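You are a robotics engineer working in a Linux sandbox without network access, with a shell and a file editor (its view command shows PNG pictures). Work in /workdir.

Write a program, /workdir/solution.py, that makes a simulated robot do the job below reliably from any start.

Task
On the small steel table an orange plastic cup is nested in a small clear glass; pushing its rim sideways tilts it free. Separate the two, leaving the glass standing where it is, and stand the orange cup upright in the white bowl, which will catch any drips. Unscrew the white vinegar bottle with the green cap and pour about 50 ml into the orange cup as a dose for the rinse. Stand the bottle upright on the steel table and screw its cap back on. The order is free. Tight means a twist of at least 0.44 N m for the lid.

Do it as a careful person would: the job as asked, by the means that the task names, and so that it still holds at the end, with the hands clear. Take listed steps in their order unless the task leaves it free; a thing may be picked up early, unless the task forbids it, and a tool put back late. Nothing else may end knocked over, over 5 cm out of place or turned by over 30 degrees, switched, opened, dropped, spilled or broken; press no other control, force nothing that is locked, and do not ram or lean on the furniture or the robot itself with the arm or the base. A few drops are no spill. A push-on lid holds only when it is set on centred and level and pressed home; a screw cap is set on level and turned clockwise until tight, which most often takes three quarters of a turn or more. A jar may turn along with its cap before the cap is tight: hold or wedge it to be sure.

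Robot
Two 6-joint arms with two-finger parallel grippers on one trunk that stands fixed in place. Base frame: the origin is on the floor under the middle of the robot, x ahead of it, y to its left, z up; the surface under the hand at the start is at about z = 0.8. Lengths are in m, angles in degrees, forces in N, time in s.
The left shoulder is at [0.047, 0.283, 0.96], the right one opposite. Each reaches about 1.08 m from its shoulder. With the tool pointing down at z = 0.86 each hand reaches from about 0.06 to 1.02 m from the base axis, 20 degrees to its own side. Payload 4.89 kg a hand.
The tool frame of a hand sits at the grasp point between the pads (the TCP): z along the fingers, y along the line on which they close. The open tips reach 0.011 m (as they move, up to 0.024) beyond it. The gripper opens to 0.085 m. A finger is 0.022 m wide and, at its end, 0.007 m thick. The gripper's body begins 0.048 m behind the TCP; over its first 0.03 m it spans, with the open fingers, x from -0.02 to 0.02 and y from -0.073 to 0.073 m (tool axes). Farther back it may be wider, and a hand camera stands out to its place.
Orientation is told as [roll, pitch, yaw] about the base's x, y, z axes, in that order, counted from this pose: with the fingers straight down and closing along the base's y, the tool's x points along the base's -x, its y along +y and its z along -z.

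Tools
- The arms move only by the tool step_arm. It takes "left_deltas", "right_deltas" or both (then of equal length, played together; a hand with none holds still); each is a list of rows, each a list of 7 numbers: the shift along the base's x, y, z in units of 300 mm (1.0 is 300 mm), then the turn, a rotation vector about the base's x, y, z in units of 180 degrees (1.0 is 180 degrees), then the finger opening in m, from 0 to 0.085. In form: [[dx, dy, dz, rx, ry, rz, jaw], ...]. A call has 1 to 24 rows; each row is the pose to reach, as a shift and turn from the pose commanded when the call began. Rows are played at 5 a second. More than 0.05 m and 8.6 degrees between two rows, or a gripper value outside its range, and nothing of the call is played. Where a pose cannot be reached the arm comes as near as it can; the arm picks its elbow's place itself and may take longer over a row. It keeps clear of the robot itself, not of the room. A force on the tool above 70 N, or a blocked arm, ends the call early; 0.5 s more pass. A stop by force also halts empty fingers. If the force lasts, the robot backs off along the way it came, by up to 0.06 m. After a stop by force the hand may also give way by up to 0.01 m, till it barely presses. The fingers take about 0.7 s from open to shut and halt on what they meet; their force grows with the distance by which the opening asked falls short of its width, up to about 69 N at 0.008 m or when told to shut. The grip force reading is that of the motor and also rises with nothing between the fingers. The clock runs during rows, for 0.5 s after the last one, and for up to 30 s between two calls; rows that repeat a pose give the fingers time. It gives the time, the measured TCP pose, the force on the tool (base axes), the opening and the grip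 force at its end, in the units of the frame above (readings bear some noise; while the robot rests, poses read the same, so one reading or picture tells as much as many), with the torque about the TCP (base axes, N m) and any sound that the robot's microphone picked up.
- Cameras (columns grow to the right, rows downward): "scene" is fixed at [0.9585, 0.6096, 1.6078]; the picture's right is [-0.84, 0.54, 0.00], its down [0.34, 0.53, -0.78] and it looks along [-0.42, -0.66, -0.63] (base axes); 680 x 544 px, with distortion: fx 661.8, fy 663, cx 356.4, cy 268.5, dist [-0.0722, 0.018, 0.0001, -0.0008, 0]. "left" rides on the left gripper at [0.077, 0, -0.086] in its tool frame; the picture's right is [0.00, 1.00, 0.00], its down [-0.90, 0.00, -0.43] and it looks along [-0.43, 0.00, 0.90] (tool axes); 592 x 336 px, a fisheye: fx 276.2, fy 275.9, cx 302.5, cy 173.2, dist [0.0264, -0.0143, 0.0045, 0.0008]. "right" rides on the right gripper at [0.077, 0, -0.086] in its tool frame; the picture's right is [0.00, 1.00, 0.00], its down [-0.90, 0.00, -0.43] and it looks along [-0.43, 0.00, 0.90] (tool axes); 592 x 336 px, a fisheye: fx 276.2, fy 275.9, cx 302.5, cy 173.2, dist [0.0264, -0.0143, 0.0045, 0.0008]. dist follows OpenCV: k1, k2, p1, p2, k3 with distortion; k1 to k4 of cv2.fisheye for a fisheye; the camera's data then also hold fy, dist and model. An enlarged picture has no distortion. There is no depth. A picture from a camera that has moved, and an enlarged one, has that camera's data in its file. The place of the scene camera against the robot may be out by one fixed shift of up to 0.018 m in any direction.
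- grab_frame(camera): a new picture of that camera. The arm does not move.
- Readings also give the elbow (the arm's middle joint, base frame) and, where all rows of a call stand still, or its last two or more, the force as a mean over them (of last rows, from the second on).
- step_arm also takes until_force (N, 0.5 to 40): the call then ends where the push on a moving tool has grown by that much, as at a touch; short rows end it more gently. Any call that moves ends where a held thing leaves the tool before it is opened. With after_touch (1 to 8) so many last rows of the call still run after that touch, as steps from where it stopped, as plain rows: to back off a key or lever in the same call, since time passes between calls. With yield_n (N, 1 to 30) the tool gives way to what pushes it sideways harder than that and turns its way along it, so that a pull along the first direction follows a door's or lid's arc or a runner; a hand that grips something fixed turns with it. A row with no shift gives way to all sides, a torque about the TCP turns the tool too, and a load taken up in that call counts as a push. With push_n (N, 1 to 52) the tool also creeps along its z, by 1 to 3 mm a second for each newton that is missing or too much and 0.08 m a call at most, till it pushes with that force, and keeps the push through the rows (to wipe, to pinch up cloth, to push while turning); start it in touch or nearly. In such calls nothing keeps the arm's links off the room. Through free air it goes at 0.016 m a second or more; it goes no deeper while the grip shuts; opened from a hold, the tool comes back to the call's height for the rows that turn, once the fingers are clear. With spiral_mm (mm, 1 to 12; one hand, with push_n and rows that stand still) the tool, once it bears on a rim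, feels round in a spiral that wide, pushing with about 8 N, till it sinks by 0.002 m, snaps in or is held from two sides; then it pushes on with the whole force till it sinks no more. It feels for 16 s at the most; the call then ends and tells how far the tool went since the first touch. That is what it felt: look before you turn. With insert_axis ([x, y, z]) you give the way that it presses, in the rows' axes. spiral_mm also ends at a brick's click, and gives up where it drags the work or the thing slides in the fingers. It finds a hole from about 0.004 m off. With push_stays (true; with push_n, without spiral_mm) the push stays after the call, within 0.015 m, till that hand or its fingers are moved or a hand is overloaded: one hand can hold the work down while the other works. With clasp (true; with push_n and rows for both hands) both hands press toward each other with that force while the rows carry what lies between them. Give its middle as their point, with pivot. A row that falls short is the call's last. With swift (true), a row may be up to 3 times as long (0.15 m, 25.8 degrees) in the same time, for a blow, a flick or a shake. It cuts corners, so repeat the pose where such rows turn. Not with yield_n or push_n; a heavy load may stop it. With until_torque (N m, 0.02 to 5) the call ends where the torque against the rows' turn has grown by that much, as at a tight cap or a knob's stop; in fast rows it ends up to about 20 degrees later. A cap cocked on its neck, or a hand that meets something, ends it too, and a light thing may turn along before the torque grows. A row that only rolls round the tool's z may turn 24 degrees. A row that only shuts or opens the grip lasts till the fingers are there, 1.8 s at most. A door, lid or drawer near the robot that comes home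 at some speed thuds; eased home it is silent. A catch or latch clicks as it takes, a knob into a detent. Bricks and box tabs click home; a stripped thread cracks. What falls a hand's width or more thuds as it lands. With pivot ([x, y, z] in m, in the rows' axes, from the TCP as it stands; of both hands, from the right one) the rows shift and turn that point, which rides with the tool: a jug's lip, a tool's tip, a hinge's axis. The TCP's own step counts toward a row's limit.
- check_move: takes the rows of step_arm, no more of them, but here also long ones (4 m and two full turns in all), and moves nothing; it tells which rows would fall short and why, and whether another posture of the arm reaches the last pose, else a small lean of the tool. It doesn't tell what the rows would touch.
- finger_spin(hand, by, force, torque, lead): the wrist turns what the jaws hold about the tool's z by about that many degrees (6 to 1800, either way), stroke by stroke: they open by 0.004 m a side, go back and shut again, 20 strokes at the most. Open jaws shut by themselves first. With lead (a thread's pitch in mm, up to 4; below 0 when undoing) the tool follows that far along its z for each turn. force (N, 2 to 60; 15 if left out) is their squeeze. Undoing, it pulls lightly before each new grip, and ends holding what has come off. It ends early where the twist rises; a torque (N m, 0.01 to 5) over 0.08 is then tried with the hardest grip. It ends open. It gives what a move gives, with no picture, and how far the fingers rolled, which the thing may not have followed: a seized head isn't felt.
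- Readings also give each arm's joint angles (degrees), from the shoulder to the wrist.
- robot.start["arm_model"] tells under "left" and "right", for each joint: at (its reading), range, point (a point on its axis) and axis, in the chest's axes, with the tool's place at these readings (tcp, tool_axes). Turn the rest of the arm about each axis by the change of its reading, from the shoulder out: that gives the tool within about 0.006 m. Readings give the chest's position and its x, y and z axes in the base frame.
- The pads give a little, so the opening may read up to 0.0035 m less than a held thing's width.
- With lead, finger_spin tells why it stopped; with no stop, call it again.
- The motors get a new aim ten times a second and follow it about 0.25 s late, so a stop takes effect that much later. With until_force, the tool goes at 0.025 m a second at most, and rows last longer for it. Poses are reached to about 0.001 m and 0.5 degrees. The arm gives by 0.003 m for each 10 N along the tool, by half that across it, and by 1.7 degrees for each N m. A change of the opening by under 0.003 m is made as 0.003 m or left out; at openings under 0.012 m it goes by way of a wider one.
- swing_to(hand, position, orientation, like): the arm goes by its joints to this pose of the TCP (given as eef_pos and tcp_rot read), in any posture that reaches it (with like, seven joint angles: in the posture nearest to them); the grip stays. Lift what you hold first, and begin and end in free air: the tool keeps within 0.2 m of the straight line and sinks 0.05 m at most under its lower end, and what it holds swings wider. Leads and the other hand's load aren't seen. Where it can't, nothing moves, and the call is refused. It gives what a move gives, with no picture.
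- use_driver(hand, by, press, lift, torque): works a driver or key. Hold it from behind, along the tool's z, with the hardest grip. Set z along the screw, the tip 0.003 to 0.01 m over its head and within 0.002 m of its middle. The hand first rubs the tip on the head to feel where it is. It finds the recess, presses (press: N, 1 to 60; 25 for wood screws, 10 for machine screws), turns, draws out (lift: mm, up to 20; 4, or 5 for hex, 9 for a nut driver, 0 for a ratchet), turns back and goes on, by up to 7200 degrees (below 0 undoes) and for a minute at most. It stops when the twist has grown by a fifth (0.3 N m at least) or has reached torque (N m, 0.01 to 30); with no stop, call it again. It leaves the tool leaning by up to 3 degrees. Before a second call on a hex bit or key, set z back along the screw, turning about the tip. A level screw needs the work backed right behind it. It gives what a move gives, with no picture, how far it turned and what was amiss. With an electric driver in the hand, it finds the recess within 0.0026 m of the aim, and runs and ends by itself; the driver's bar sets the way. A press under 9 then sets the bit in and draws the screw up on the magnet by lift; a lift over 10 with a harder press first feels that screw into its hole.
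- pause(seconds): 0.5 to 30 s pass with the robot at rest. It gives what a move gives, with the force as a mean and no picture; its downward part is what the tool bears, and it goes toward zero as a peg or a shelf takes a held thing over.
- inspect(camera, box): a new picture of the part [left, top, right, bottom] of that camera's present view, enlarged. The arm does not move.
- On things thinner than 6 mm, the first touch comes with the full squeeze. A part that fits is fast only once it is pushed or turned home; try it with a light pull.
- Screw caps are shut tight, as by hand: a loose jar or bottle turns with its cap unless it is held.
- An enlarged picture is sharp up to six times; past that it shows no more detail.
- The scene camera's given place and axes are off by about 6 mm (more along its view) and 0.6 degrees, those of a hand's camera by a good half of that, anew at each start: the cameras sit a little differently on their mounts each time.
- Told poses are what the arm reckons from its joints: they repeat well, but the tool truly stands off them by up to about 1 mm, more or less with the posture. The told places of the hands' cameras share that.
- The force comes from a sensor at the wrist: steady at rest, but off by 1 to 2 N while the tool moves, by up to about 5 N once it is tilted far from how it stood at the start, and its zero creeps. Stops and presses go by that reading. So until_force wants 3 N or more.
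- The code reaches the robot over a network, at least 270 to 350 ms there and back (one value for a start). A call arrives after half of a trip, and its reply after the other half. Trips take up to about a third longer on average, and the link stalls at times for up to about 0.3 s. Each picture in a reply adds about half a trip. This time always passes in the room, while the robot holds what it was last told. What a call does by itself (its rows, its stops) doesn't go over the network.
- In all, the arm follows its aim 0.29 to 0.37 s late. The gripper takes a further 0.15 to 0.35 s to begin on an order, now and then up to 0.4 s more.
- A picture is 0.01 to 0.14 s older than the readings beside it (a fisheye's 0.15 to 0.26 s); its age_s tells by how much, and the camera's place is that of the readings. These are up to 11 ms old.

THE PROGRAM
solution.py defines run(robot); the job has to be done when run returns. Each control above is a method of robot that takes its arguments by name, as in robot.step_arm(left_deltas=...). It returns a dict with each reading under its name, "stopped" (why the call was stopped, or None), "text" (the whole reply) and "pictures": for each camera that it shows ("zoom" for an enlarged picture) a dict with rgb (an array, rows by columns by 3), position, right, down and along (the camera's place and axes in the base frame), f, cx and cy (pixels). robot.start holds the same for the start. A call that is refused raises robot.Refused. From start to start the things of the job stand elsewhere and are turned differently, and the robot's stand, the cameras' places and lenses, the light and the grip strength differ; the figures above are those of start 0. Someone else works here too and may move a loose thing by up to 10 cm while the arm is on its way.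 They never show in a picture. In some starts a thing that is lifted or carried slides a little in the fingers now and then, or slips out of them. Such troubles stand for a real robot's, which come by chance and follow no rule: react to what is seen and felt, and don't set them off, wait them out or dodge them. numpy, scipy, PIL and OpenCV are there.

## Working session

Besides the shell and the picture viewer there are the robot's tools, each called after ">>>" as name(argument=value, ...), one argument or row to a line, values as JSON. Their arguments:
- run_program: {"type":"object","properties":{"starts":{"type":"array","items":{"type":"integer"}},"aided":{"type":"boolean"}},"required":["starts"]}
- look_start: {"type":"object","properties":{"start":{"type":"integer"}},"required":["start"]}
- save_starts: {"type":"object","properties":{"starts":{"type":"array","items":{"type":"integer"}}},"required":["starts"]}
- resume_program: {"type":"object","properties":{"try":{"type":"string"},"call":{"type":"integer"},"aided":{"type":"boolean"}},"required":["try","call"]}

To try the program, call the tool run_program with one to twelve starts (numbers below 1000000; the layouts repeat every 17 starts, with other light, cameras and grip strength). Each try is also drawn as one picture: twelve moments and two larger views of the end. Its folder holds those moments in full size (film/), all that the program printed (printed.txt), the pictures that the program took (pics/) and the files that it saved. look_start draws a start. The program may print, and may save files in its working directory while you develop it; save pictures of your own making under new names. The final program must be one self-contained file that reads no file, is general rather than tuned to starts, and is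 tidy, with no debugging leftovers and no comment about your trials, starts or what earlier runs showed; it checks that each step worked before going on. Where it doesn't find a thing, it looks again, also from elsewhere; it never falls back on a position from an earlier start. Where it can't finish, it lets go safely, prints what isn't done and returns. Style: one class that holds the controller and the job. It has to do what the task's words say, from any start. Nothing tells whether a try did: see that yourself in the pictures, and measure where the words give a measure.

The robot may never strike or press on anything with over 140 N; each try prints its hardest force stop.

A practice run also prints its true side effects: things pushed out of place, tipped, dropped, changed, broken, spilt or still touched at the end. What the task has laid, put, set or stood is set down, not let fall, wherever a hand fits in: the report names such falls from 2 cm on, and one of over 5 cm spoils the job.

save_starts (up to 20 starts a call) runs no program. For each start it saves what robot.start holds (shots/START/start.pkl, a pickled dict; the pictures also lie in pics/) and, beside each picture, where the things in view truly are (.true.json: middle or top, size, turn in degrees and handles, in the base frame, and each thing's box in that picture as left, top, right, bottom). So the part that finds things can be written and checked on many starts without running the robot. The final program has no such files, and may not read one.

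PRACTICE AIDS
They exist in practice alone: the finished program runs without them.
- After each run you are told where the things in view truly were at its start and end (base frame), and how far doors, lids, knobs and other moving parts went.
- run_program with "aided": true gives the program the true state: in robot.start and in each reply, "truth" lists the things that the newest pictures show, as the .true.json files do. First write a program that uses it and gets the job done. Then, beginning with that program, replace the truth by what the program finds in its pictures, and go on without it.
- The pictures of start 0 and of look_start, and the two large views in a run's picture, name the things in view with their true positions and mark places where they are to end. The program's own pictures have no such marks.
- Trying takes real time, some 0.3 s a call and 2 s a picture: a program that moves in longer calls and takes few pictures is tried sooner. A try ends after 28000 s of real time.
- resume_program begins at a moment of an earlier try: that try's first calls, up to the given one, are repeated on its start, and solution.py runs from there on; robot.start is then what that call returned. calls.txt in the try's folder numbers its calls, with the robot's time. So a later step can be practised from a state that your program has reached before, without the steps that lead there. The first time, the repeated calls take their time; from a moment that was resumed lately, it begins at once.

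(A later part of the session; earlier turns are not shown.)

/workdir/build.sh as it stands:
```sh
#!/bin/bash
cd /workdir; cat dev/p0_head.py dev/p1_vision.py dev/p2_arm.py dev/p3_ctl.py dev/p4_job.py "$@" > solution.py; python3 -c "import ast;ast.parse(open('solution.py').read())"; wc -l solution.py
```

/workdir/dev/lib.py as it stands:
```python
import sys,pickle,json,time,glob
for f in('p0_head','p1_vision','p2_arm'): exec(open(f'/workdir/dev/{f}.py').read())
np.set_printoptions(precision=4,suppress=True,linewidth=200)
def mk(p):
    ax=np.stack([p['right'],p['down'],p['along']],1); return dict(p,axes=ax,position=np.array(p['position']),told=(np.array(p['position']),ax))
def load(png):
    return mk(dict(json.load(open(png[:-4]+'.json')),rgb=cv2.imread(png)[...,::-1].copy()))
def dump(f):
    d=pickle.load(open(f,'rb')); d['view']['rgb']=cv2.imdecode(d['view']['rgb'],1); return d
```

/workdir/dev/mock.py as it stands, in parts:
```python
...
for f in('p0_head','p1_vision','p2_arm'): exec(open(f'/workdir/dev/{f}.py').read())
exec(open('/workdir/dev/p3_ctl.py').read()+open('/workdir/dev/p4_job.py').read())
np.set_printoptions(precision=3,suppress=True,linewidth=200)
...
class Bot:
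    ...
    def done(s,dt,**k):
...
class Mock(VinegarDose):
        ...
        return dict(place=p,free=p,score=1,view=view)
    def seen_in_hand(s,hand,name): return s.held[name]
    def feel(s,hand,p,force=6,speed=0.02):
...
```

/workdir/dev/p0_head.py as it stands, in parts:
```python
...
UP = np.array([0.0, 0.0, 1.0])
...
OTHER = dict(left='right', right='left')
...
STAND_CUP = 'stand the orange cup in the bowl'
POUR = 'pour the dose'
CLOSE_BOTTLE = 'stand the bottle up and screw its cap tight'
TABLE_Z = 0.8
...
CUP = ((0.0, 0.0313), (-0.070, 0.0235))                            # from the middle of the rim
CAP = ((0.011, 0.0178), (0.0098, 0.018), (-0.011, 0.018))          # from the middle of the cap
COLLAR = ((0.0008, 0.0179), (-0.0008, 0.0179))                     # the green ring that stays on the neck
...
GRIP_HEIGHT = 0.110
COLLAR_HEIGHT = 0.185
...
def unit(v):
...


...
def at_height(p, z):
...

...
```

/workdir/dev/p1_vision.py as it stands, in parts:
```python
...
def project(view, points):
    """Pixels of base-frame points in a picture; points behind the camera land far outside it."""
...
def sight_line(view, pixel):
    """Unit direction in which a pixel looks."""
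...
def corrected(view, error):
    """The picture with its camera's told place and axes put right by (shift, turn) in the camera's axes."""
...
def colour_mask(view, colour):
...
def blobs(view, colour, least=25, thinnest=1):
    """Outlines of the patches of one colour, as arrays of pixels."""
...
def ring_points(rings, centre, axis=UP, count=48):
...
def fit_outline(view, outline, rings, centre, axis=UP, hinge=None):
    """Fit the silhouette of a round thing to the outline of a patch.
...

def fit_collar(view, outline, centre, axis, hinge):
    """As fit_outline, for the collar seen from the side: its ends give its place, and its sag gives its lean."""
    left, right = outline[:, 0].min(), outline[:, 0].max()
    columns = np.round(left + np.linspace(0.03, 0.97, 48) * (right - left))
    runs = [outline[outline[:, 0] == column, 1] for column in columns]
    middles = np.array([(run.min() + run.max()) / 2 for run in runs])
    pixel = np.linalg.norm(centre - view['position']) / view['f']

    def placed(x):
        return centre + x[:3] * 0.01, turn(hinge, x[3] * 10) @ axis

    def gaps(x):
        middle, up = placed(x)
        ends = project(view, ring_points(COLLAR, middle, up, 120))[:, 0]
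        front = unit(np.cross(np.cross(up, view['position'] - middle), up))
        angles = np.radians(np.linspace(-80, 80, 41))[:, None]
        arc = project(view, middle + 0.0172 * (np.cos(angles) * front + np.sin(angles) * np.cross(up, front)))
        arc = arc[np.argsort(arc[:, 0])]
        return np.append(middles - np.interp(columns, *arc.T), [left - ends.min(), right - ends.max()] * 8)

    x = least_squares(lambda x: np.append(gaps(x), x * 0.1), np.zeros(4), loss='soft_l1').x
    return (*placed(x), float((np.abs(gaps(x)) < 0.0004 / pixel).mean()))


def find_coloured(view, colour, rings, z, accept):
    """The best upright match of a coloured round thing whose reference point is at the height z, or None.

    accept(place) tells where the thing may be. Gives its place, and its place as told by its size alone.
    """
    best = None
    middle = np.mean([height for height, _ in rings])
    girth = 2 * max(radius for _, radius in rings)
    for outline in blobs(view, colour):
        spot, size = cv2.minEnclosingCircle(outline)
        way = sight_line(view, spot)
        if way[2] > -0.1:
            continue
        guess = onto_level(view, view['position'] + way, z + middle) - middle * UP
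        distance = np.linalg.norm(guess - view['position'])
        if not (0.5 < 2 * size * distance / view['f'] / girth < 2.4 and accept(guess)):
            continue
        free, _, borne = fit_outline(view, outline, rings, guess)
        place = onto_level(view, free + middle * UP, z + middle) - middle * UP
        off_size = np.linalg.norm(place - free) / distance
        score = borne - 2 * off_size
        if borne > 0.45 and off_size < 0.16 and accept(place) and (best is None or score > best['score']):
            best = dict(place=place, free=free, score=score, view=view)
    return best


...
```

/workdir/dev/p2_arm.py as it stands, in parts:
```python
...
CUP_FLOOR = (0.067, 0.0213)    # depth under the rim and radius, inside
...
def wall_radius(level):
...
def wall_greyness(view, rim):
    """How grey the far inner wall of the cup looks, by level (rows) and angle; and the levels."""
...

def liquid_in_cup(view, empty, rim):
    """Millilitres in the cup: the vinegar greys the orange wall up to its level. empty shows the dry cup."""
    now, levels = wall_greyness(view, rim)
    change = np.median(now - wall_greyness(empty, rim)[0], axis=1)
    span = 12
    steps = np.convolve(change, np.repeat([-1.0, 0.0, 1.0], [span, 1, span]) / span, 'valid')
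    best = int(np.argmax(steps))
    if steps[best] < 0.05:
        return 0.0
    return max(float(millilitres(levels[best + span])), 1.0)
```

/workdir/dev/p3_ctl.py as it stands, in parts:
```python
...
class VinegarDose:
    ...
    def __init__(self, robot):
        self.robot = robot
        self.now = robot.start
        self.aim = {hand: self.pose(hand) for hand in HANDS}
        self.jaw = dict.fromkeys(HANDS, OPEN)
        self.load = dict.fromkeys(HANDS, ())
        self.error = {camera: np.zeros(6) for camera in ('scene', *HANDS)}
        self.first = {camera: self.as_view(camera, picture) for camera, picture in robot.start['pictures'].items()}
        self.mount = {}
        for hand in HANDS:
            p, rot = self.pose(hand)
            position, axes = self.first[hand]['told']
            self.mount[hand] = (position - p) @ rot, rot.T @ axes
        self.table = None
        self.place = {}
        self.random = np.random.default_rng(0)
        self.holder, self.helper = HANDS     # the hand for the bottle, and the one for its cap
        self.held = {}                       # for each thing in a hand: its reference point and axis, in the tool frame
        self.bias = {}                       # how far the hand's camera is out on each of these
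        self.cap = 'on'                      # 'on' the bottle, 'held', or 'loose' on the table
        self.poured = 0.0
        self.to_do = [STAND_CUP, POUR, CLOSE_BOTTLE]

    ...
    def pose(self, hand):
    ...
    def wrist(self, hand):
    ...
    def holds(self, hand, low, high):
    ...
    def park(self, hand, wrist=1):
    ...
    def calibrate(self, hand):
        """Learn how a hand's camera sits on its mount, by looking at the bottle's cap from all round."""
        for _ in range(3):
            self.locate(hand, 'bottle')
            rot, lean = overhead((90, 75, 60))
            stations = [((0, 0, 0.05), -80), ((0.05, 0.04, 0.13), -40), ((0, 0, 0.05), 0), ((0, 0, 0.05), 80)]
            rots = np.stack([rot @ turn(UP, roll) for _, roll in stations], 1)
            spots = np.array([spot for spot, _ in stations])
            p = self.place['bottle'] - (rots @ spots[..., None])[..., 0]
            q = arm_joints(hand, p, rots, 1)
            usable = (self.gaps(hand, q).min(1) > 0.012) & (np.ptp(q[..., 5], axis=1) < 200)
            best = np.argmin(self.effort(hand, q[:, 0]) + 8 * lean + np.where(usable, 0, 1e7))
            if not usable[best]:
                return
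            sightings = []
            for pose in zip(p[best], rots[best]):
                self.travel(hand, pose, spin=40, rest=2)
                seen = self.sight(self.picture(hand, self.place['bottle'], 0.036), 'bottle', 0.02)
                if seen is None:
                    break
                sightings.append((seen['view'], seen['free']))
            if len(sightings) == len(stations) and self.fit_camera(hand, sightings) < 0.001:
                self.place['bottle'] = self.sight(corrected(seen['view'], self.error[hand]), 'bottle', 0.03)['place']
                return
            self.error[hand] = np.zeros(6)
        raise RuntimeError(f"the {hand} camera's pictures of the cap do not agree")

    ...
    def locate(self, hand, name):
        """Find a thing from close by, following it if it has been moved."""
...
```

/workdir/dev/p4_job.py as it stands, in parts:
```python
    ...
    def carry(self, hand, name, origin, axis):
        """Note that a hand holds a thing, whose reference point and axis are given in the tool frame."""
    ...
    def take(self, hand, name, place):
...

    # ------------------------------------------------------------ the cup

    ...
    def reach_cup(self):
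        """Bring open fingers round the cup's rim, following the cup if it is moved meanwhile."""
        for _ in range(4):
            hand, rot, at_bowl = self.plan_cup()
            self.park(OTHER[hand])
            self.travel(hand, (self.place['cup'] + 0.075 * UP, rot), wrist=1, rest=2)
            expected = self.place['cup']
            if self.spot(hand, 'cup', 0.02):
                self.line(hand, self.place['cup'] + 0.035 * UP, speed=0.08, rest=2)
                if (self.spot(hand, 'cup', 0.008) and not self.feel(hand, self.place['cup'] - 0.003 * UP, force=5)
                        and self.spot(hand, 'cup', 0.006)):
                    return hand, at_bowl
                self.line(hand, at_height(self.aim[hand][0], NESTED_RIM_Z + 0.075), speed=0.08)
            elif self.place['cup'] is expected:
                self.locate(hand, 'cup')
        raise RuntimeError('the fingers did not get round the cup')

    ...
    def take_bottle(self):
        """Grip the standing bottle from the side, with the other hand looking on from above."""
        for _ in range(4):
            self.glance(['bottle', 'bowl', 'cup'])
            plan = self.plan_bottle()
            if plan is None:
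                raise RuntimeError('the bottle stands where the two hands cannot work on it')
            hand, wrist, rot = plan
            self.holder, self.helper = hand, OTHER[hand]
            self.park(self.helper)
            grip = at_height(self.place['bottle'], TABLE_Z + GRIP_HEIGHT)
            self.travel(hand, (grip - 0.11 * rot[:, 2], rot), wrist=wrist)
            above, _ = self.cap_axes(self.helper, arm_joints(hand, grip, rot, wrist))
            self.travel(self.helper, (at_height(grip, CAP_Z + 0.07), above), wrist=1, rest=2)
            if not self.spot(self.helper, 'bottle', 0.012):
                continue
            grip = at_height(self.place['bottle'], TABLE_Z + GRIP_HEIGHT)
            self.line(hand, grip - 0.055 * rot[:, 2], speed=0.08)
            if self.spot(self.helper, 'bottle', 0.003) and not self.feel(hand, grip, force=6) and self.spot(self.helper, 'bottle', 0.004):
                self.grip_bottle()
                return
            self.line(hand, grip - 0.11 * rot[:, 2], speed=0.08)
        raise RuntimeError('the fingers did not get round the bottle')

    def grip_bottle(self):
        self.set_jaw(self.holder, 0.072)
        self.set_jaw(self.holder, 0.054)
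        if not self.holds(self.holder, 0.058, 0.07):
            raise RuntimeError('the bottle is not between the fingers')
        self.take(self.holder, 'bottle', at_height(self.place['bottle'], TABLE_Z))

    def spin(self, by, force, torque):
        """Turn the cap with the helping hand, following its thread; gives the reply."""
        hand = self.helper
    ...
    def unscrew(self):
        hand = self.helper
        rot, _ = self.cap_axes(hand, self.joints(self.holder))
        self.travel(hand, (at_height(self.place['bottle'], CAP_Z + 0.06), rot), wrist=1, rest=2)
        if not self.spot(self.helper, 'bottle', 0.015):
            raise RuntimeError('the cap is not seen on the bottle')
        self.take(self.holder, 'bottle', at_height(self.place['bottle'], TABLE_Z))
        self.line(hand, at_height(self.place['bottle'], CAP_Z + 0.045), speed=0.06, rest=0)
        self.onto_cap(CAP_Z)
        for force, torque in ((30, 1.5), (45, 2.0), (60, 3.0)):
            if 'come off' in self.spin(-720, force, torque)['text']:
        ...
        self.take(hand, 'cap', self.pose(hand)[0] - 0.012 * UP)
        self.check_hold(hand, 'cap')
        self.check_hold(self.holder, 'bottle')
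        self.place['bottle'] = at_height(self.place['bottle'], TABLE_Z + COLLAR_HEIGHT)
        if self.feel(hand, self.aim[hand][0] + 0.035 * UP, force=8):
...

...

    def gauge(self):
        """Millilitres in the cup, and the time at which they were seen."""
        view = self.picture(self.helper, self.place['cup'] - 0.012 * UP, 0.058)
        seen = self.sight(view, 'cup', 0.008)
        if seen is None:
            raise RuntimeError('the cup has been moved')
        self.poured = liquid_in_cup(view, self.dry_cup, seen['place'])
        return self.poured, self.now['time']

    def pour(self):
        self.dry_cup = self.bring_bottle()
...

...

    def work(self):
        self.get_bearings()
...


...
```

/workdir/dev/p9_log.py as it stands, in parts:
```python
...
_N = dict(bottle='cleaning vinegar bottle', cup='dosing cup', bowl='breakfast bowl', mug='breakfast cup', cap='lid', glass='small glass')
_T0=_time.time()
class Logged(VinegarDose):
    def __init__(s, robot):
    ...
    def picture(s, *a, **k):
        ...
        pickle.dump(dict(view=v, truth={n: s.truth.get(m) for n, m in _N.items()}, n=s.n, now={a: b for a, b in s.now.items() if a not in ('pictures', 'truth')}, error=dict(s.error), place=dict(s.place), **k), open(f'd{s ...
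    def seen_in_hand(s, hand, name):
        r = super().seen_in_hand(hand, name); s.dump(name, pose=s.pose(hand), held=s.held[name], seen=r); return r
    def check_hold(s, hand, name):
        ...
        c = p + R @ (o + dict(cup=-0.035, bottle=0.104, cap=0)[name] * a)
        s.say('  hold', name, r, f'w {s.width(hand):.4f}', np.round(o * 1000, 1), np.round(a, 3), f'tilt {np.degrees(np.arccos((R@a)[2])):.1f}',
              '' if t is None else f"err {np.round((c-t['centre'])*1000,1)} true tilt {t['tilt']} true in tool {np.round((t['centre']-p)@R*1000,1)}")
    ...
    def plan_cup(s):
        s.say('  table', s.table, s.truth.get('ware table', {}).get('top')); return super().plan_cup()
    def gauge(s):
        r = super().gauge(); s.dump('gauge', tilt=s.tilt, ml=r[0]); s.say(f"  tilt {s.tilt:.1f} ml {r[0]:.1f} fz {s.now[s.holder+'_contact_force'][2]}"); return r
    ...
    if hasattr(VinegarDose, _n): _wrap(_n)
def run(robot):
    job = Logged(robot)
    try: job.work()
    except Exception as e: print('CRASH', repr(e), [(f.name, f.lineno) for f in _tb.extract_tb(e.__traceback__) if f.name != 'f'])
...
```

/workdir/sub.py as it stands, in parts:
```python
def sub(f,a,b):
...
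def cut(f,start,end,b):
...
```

View /tmp/m.png

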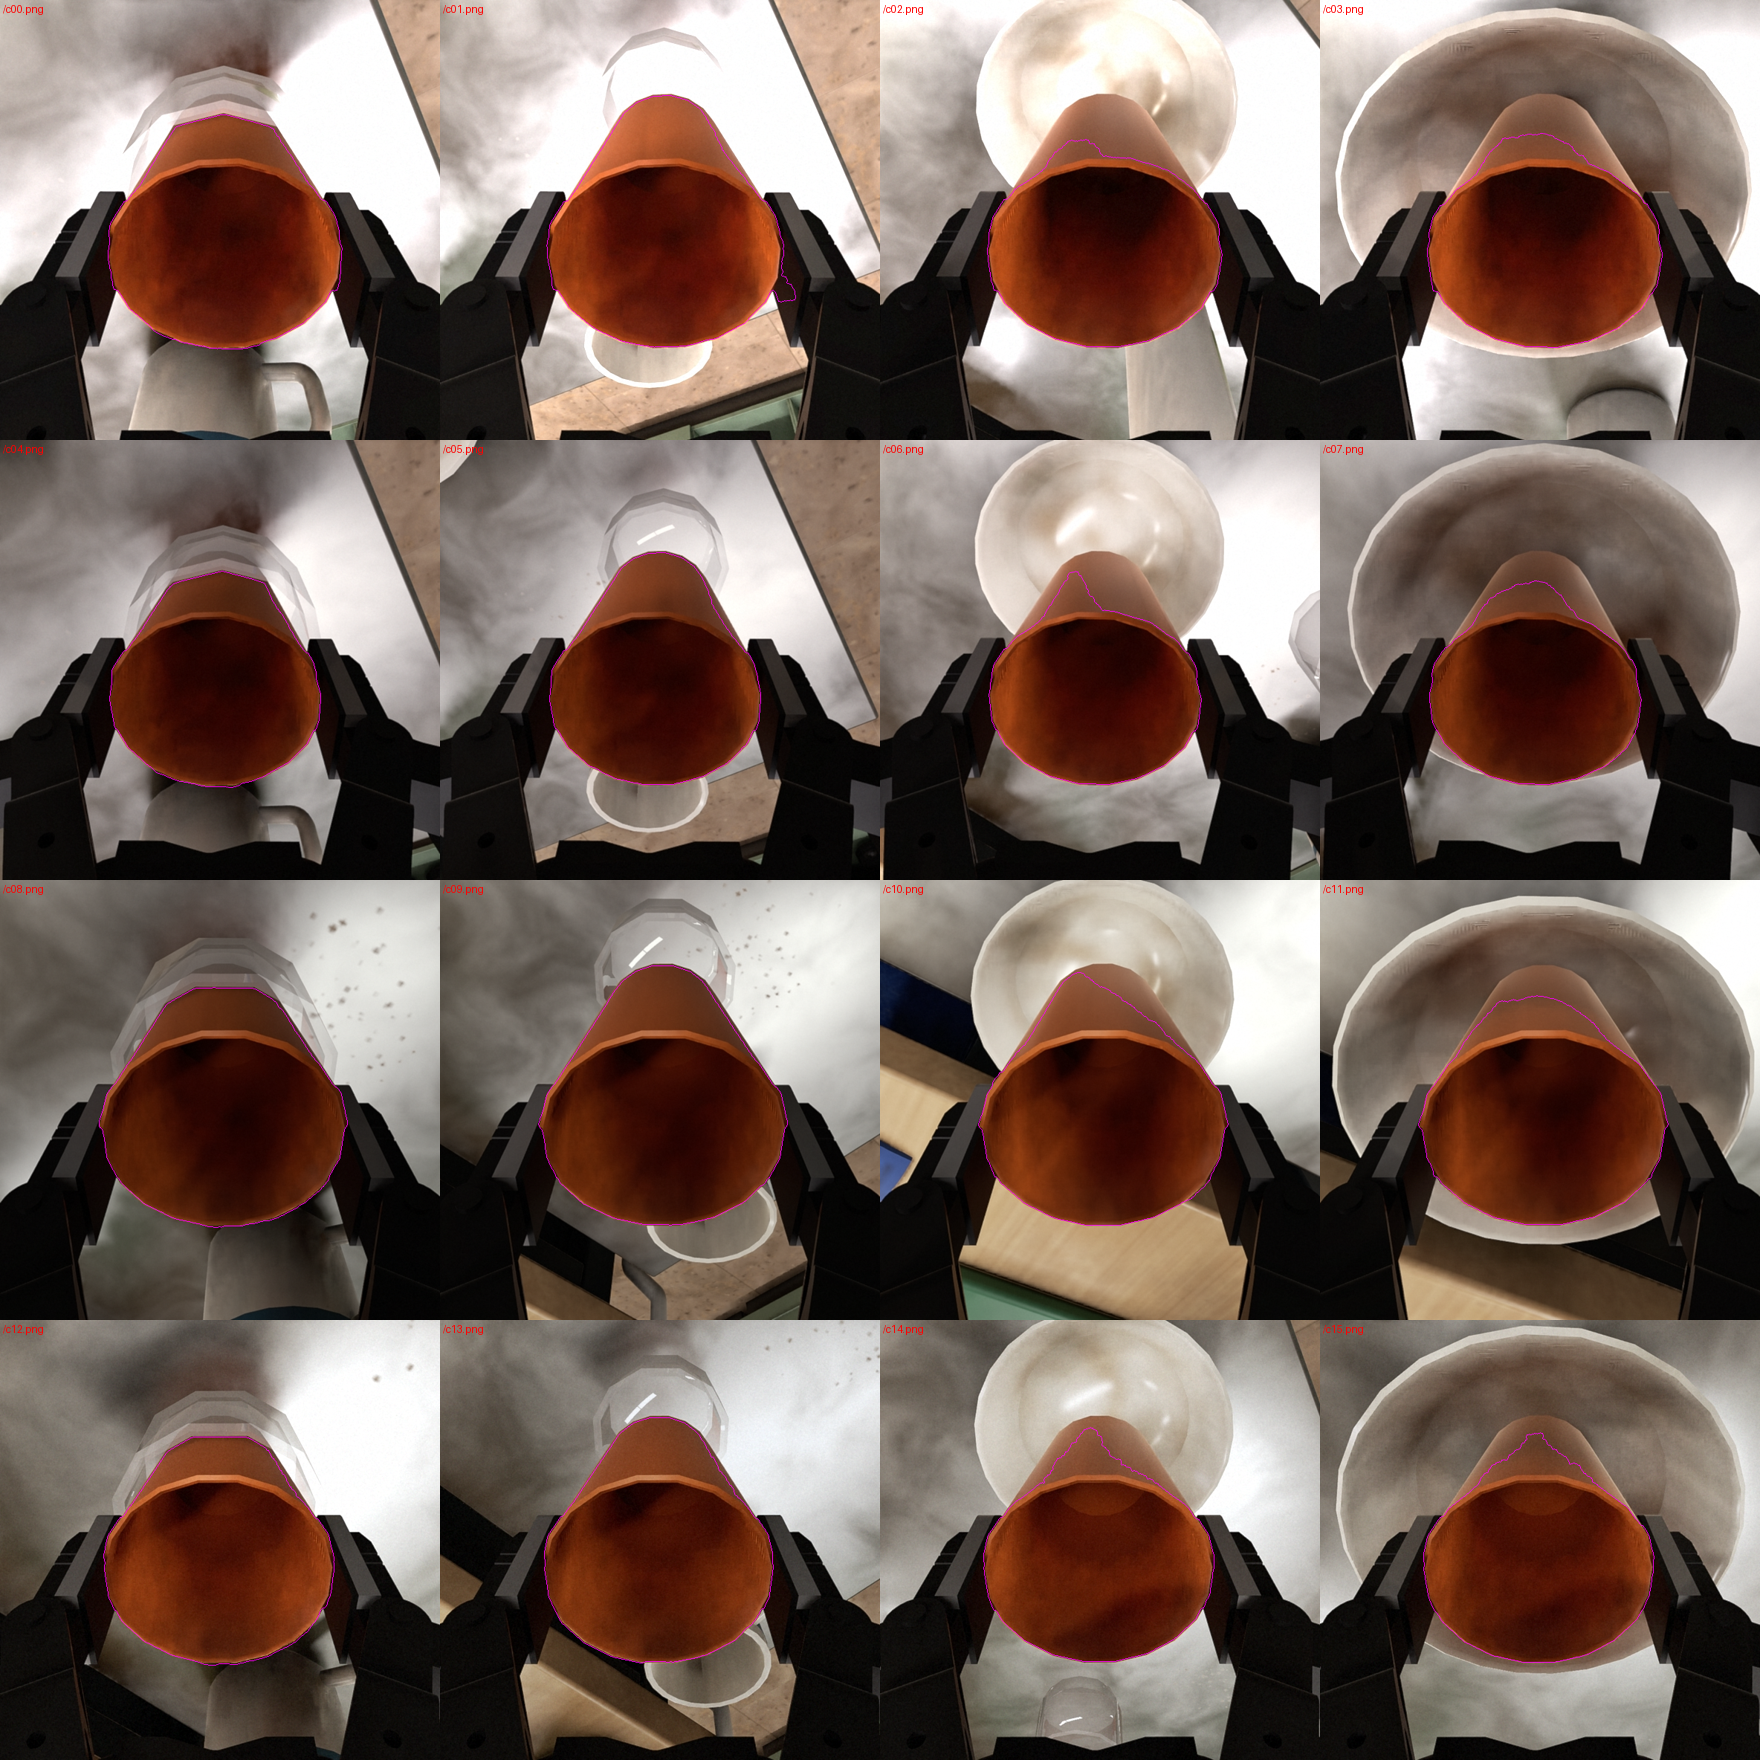

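```bash
cd /workdir && python3 - <<'EOF'
from sub import *
cut('p1_vision.py','def fit_collar(','def find_coloured(','''def collar_middle(view, outline):
    """Middle of the collar, seen from the side: the lines of sight to its two ends tell where and how far it is."""
    a, b = (sight_line(view, (end, outline[np.abs(outline[:, 0] - end) <= 3, 1].mean()))
            for end in (outline[:, 0].min() - 0.5, outline[:, 0].max() + 0.5))
    return view['position'] + unit(a + b) * 2 * COLLAR[0][1] / np.linalg.norm(a - b)


''')
cut('p4_job.py','    def seen_in_hand(','    # ------------------------------------------------------------ the cup','''    def seen_in_hand(self, hand, name, mark):
        """Where a mark on a held thing is now, given where it was (both in the tool frame); None if it is not seen.

        The mark is the middle of the cup's rim, of the bottle's collar or of the cap.
        """
        p, rot = self.pose(hand)
        centre, up = p + rot @ mark, rot @ self.held[name][1]
        if name == 'bottle':
            view = self.picture(hand, centre, 0.036)
            found = [collar_middle(view, outline) for outline in blobs(view, 'green', 2000, 9)]
        else:
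            if name == 'cup':
                view = self.picture(hand, centre - 0.03 * up, 0.062)
                fits = [fit_outline(view, outline, CUP, centre, up) for outline in blobs(view, 'orange', 15000, 9)]
            else:
                view = self.picture(hand, centre, 0.036)
                middle, side = project(view, centre + np.outer([0, 0.012], rot[:, 1]))[:, 0]
                arcs = [outline[np.abs(outline[:, 0] - middle) < side - middle] for outline in blobs(view, 'green', 15000, 9)]
                fits = [fit_outline(view, arc, CAP, centre, up) for arc in arcs if len(arc) > 100]
            found = [place for place, _, borne in fits if borne > 0.45]
        found = [(place - p) @ rot for place in found]
        found = [seen for seen in found if np.linalg.norm(seen - mark) < 0.022 and abs(seen[1] - mark[1]) < 0.008]
        return min(found, key=lambda seen: np.linalg.norm(seen - mark), default=None)

    def check_hold(self, hand, name):
        """Make sure that the hand still holds the thing, and see how far it has slid since the first such look."""
        low, high = dict(cup=(0.05, 0.067), bottle=(0.058, 0.07), cap=(0.03, 0.04))[name]
        if not self.holds(hand, low, high):
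            raise RuntimeError(f'the {name} has slipped out of the fingers')
        origin, axis = self.held[name]
        rise = COLLAR_HEIGHT * (name == 'bottle')
        mark = origin + rise * axis
        seen = self.seen_in_hand(hand, name, mark + self.bias.get(name, 0.0))
        if seen is None:
            return False
        slide = (seen - self.bias.setdefault(name, seen - mark) - mark) * (1, 0, 1)
        if name == 'bottle':
            axis = unit(axis + 0.8 * (slide - (slide @ axis) * axis) / (COLLAR_HEIGHT - GRIP_HEIGHT))
        self.carry(hand, name, mark + slide - rise * axis, axis)
        return True

''')
sub('p4_job.py','''        self.check_hold(hand, 'cap')
        self.check_hold(self.holder, 'bottle')
        self.place['bottle'] = at''','''        self.place['bottle'] = at''')
cut('p4_job.py','    def gauge(','    def pour(','''    def gauge(self):
        """Millilitres in the cup, and the time at which they were seen."""
        view = self.picture(self.helper, self.place['cup'] - 0.012 * UP, 0.058)
        if not stands_still(view, self.dry_cup):
            raise RuntimeError('the cup has been moved')
        self.poured = liquid_in_cup(view, self.dry_cup, self.place['cup'])
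        return self.poured, self.now['time']

''')
sub('p2_arm.py','def liquid_in_cup(','''def stands_still(view, before):
    """Whether the cup's orange still lies where an earlier picture from the same place shows it."""
    now, then = (colour_mask(picture, 'orange') for picture in (view, before))
    if now.shape != then.shape:
        now = cv2.resize(now, then.shape[::-1])
    hull = cv2.convexHull(max(blobs(before, 'orange'), key=len))
    region = cv2.dilate(cv2.fillConvexPoly(np.zeros_like(then), hull, 1), np.ones((25, 25)))
    return (now * region).sum() > 0.3 * (then * region).sum() and (now > (region | then)).sum() < 0.12 * now.sum()


def liquid_in_cup(''')
# lazy calibration
sub('p3_ctl.py','''        for _ in range(3):
            self.locate(hand, 'bottle')
''','''        if self.error[hand].any() or self.cap != 'on':
            return
        self.park(OTHER[hand])
        for _ in range(3):
            self.locate(hand, 'bottle')
''')
sub('p4_job.py','''            hand, rot, at_bowl = self.plan_cup()
''','''            hand, rot, at_bowl = self.plan_cup()
            self.calibrate(hand)
''')
sub('p4_job.py','''            self.holder, self.helper = hand, OTHER[hand]
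''','''            self.holder, self.helper = hand, OTHER[hand]
            self.calibrate(self.helper)
''')
sub('p4_job.py','''        self.take(self.holder, 'bottle', at_height(self.place['bottle'], TABLE_Z))

    def spin''','''        self.take(self.holder, 'bottle', at_height(self.place['bottle'], TABLE_Z))
        self.grip_axes = self.aim[self.holder][1]

    def spin''')
sub('p3_ctl.py','''        self.poured = 0.0
''','''        self.grip_axes = None                # the holding hand's axes while the bottle stands
        self.tilt = None                     # how far the lifted bottle is tipped; None while it stands
        self.tipping = None                  # the azimuth to which it is tipped, and the hand's axes before that
        self.dry_cup = None                  # a picture of the cup before the pour
        self.poured = 0.0
''')
cut('p4_job.py','    def work(self):','def run(robot)','''    def next_step(self):
        """The step that comes next, by the state that things are in; None when all is done."""
        if 'bowl' not in self.place:
            return self.get_bearings
        if STAND_CUP in self.to_do:
            return self.stand_cup
        if CLOSE_BOTTLE not in self.to_do:
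            return self.leave_bottle if 'bottle' in self.held else None
        if 'bottle' not in self.held:
            return self.take_bottle
        if POUR in self.to_do:
            return self.unscrew if self.cap == 'on' else self.pour
        if self.tilt is not None:
            return self.return_bottle
        return self.tighten if self.cap == 'on' else self.seat_cap

    def work(self):
        while (step := self.next_step()) is not None:
            step()
        self.park(self.helper)
        self.park(self.holder, self.wrist(self.holder))


''')
sub('p9_log.py','''    def seen_in_hand(s, hand, name):
        r = super().seen_in_hand(hand, name); s.dump''','''    def next_step(s):
        import pickle
        state = {k: v for k, v in s.__dict__.items() if k not in ('robot', 'now', 'last')}
        pickle.dump(state, open(f's{s.n:03d}.pkl', 'wb')); return super().next_step()
    def seen_in_hand(s, hand, name, mark):
        r = super().seen_in_hand(hand, name, mark); s.dump''')
sub('p9_log.py','''    job = Logged(robot)
''','''    if RESUME:
        import pickle
        job = Logged.__new__(Logged); job.__dict__.update(pickle.load(open(RESUME, 'rb'))); job.robot = robot; job.now = robot.start
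    else: job = Logged(robot)
''')
sub('p9_log.py','''_T0=_time.time()''','''_T0=_time.time()
RESUME = None''')
sub('p9_log.py',"np.arccos((R@a)[2])","np.arccos(min(1,(R@a)[2]))")
EOF
sed -i 's/def seen_in_hand(s,hand,name): return s.held\[name\]/def seen_in_hand(s,hand,name,mark): return mark/' dev/mock.py
cat > /tmp/t4.py <<'EOF'
exec(open('/workdir/dev/lib.py').read())
for S in range(4):
    fs=sorted(glob.glob(f'/workdir/runs/015_start{S}/pics/*_zoom.png'))
    g=sorted(glob.glob(f'/workdir/runs/015_start{S}/d*_gauge.pkl')); d=dump(g[0]); n=len(g)
    dry=corrected(load(fs[-n-3]),d['error']['right'])
    print(S,[(stands_still(v,dry),round(liquid_in_cup(v,dry,d['place']['cup']),1)) for v in [corrected(load(f),d['error']['right']) for f in fs[-4:]]])
    sh=dict(dry,rgb=np.roll(dry['rgb'],50,1)); sv=dict(dry,rgb=np.roll(dry['rgb'],50,0)); print(stands_still(sh,dry),stands_still(sv,dry))
EOF
python3 /tmp/t4.py; OMP_NUM_THREADS=1 python3 dev/mock.py 0 1; ./build.sh dev/p9_log.py
```

```text
0 [(np.True_, 0.0), (np.True_, 0.0), (np.True_, 0.0), (np.True_, 0.0)]
False False
1 [(np.True_, 0.0), (np.True_, 0.0), (np.True_, 0.0), (np.True_, 74.0)]
False True
2 [(np.False_, 0.0), (np.False_, 0.0), (np.False_, 0.0), (np.False_, 15.9)]
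False False
3 [(np.True_, 0.0), (np.True_, 0.0), (np.True_, 0.0), (np.True_, 0.0)]
False False
0 None  B [0.593 0.033] W [0.426 0.132] C [0.74 0.16] ok | cup:l lean 0 bot:l w-1 az 10 dip 5 (1.9s) to 75 az 5 | t 333 calls 158 cpu 4
1 None  B [0.316 0.163] W [0.582 0.14 ] C [0.74  0.211] ok | cup:l lean 0 bot:l w1 az -110 dip 5 (1.1s) to 315 az -115 | t 326 calls 155 cpu 2
1548 solution.py
```

```bash
cd /workdir && cat > /tmp/t4.py <<'EOF'
exec(open('/workdir/dev/lib.py').read())
k=0
for S in range(1,4):
    fs=sorted(glob.glob(f'/workdir/runs/015_start{S}/pics/*_zoom.png'))
    g=sorted(glob.glob(f'/workdir/runs/015_start{S}/d*_gauge.pkl')); d=dump(g[0]); n=len(g)
    dry=corrected(load(fs[-n-3]),d['error']['right']); v=corrected(load(fs[-1]),d['error']['right']); rim=d['place']['cup']
    for w in (dry,v):
        im=w['rgb'].copy()
        for lv in (0,0.013,0.026,0.045,0.067):
            for q in project(w,ring_points(((0,wall_radius(lv)),),rim+(lv-CUP_FLOOR[0])*UP,UP,60)): cv2.circle(im,(int(q[0]),int(q[1])),1,(0,255,255))
        if w is dry:
            for o in blobs(w,'orange'): im[o[:,1],o[:,0]]=(255,0,255)
        cv2.imwrite(f'/tmp/c{k}.png',im[...,::-1]); k+=1
    a,l=wall_greyness(v,rim); b,_=wall_greyness(dry,rim)
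    cv2.imwrite(f'/tmp/c{k}.png',cv2.resize(np.clip((a-b)[::-1]*500+50,0,255).astype(np.uint8),(592,592),interpolation=0)); k+=1
EOF
python3 /tmp/t4.py; python3 mont.py /tmp/m.png 3 592 /tmp/c[0-8].png
```

```text
(no output)
```

View /tmp/m.png

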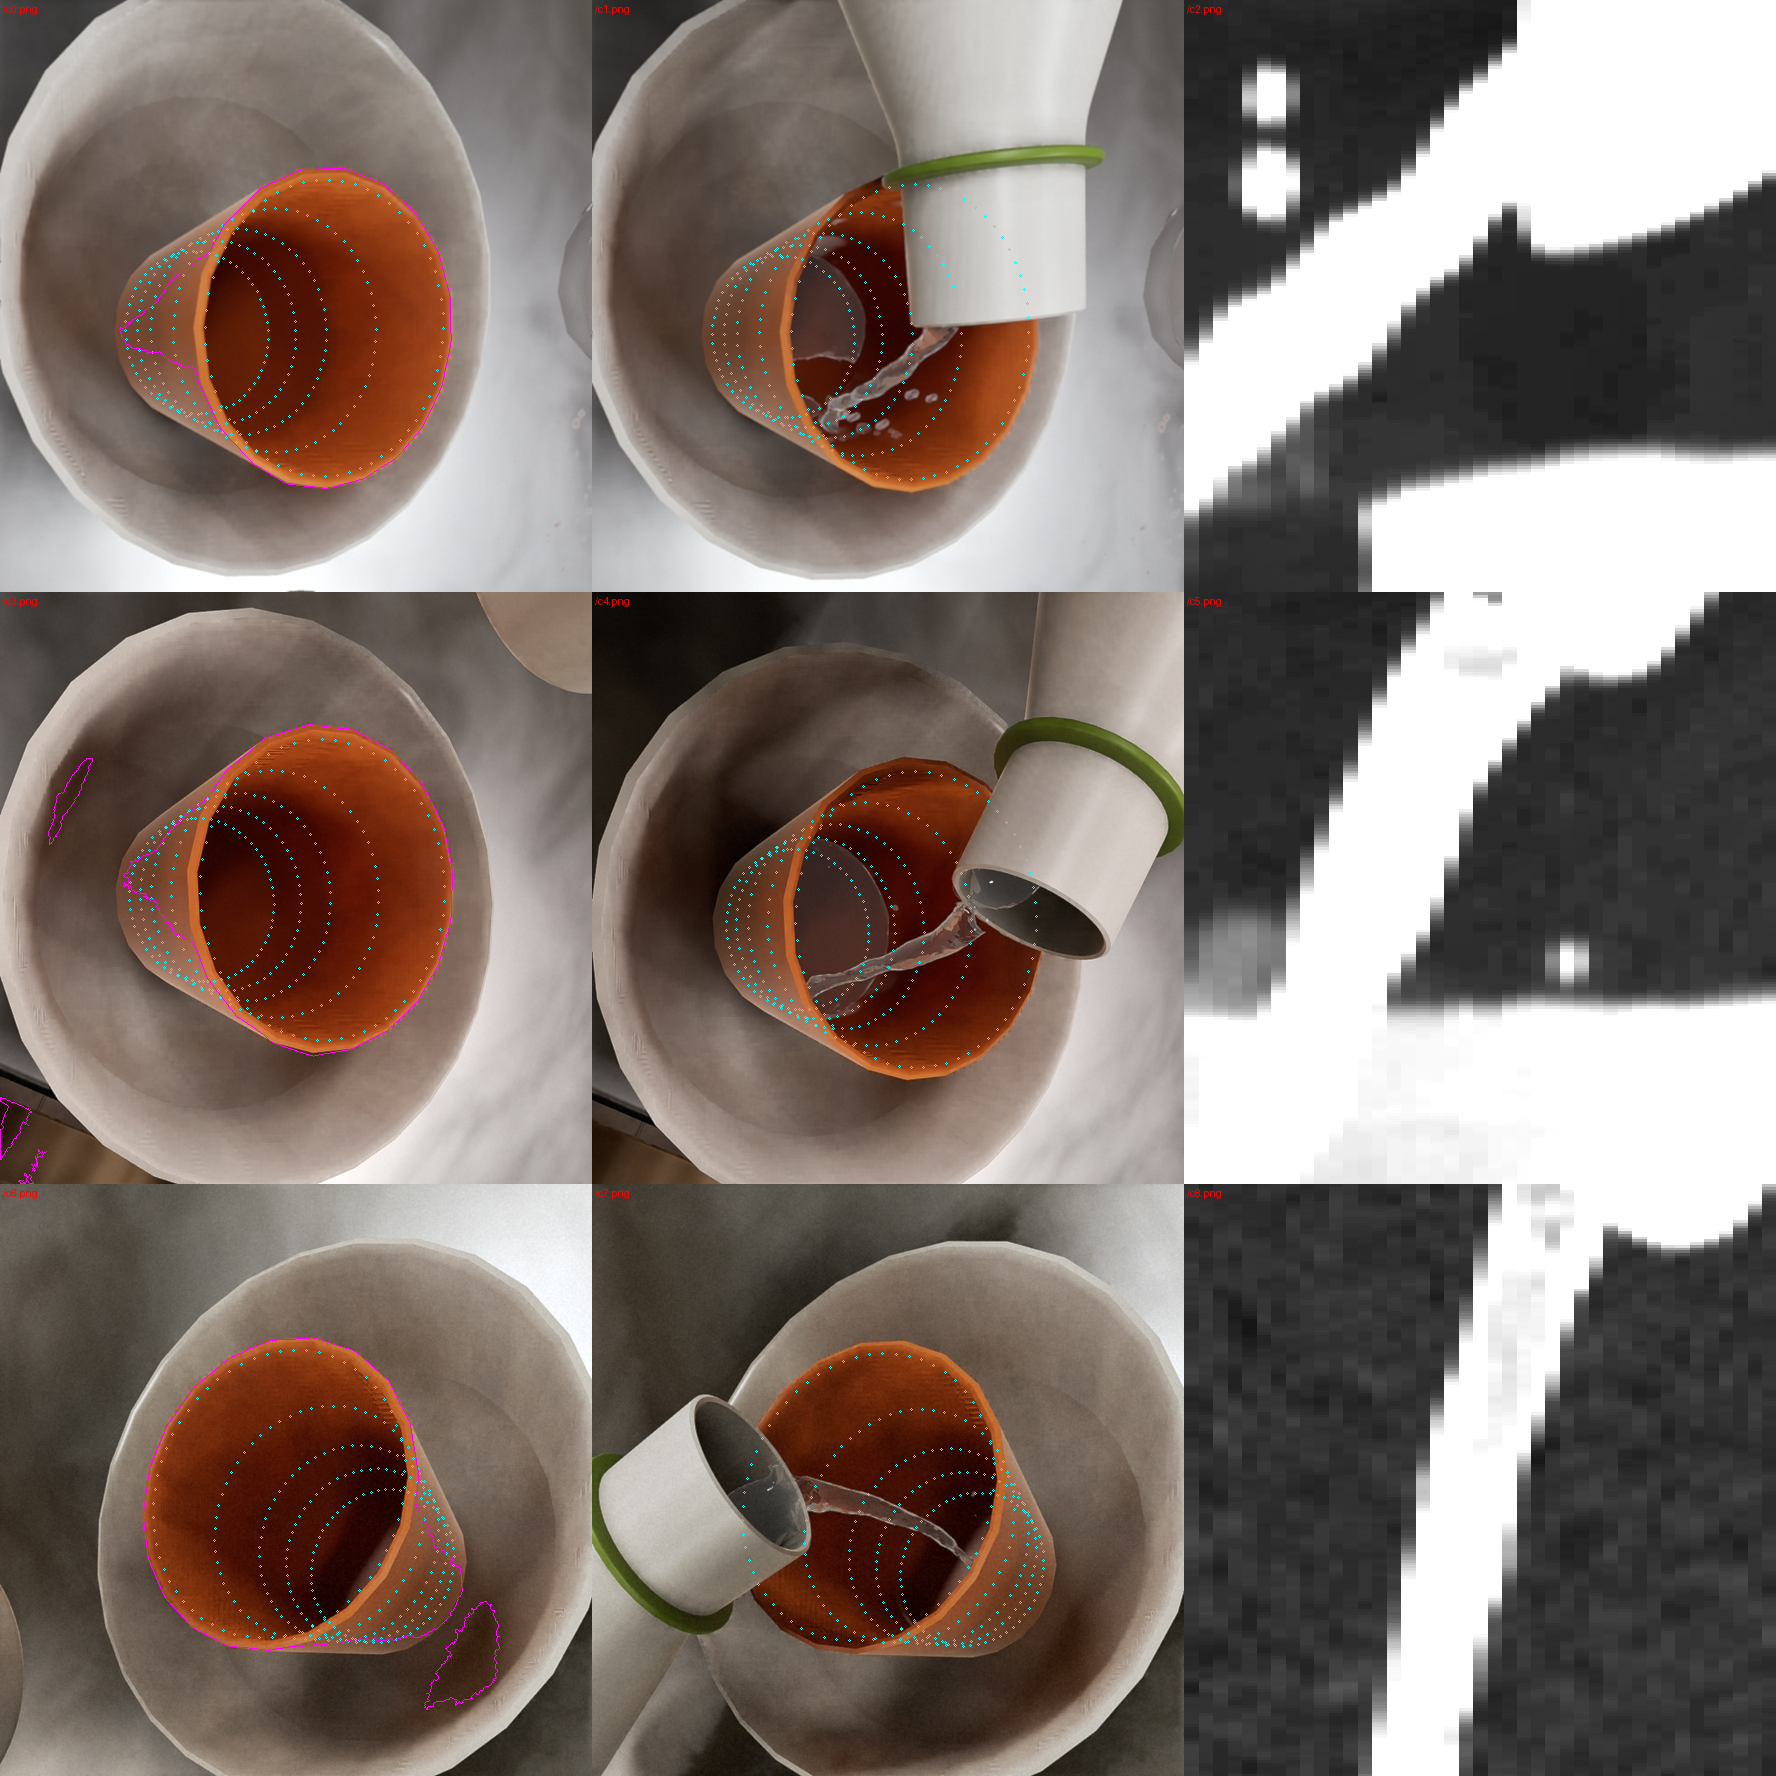

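```bash
cd /workdir && for s in 1 2 3; do ls runs/015_start$s/pics/*.png | tail -4; done > /tmp/l.txt; python3 mont.py /tmp/m.png 4 450 $(cat /tmp/l.txt); tail -8 runs/015_start2/calls.txt; grep -v '^\.\.\.' runs/006_start0/printed.txt | cut -c1-200 | head -60
```

```text
112 207.1 s step_arm
113 207.4 s inspect
114 208.9 s step_arm
115 209.2 s inspect
116 210.7 s step_arm
117 211.1 s inspect
118 212.5 s step_arm
119 212.9 s inspect
[27.5, 18.8, 0.0, 67.6, 86.4, 90.3, -175.1]
[ 42.0106  15.5981   0.      92.7424 108.3405  90.      -2.9894]
 t 214.4 right [0.4049, 0.0718, 1.0048] [0.0, 0.0, 44.9] F [-0.9, -0.4, -0.1] T [0.04, -0.14, 0.04] w 0.0347 68.2 []
72 t 218.9 left [0.486, 0.2184, 0.8956] [-88.2, 18.1, 60.5] F [-6.67, 3.53, -1.01] T [0.03, 0.29, 0.05] w 0.0633 61.1 []
78 t 222.4 left [0.4875, 0.2188, 0.9063] [-88.9, 11.9, 59.9] F [-5.81, 3.93, -1.13] T [0.0, 0.24, -0.09] w 0.0633 61.1 []
72 t 226.0 left [0.4856, 0.2182, 0.8953] [-88.5, 18.1, 60.3] F [-5.89, 3.39, -0.84] T [0.04, 0.29, -0.01] w 0.0633 60.5 []
78 t 229.5 left [0.487, 0.2194, 0.9059] [-88.8, 11.9, 60.3] F [-5.69, 4.06, -1.29] T [0.02, 0.26, -0.12] w 0.0633 60.9 []
72 t 233.0 left [0.4864, 0.2182, 0.8959] [-88.4, 17.8, 60.2] F [-5.99, 3.48, -0.49] T [0.05, 0.34, 0.03] w 0.0633 60.4 []
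78 t 236.4 left [0.4866, 0.2188, 0.9057] [-89.0, 12.1, 60.0] F [-6.22, 3.97, -1.38] T [0.01, 0.22, -0.08] w 0.0633 61.5 []
72 t 239.7 left [0.4866, 0.2187, 0.8959] [-88.7, 17.6, 60.1] F [-5.99, 3.42, -1.36] T [-0.01, 0.23, -0.03] w 0.0633 60.7 []
78 t 243.0 left [0.4868, 0.219, 0.9057] [-88.9, 12.2, 60.0] F [-5.77, 4.16, -1.87] T [-0.02, 0.18, -0.14] w 0.0633 60.9 []
72 t 246.3 left [0.4864, 0.2179, 0.8953] [-88.6, 17.9, 60.5] F [-6.48, 3.97, -1.32] T [-0.02, 0.22, -0.03] w 0.0633 60.8 []
78 t 249.7 left [0.4868, 0.2191, 0.9064] [-88.8, 11.7, 60.1] F [-6.59, 4.24, -1.03] T [0.02, 0.24, -0.05] w 0.0633 61.2 []
81 [-2.1  -1.94 -1.94 -1.93 -1.93 -1.9  -1.91] [0.  1.3 2.7 4.  5.4 6.7 8. ]
83 [-1.6  -1.73 -1.68 -1.67 -1.69 -1.71 -1.68] [0.  1.4 2.7 4.1 5.4 6.7 8.1]
85 [-1.2  -1.05 -1.09 -1.08 -1.09 -1.1  -1.06] [0.  1.3 2.7 4.  5.3 6.7 8. ]
87 [-0.9  -0.85 -0.87 -0.86 -0.86 -0.86 -0.87] [0.  1.3 2.7 4.  5.3 6.7 8. ]
89 [-0.5  -0.43 -0.31 -0.26 -0.22 -0.14 -0.12] [0.  1.4 2.7 4.  5.3 6.7 8. ]
     dosing cup [0.426, 0.132, 0.839] yaw 90.0 tilt 0 {'foot_top_z': [0.804, 0.874]}
     cleaning vinegar bottle [0.491, 0.227, 0.898] yaw 139.0 tilt 75 {'foot_top_z': [0.833, 0.963]}
```

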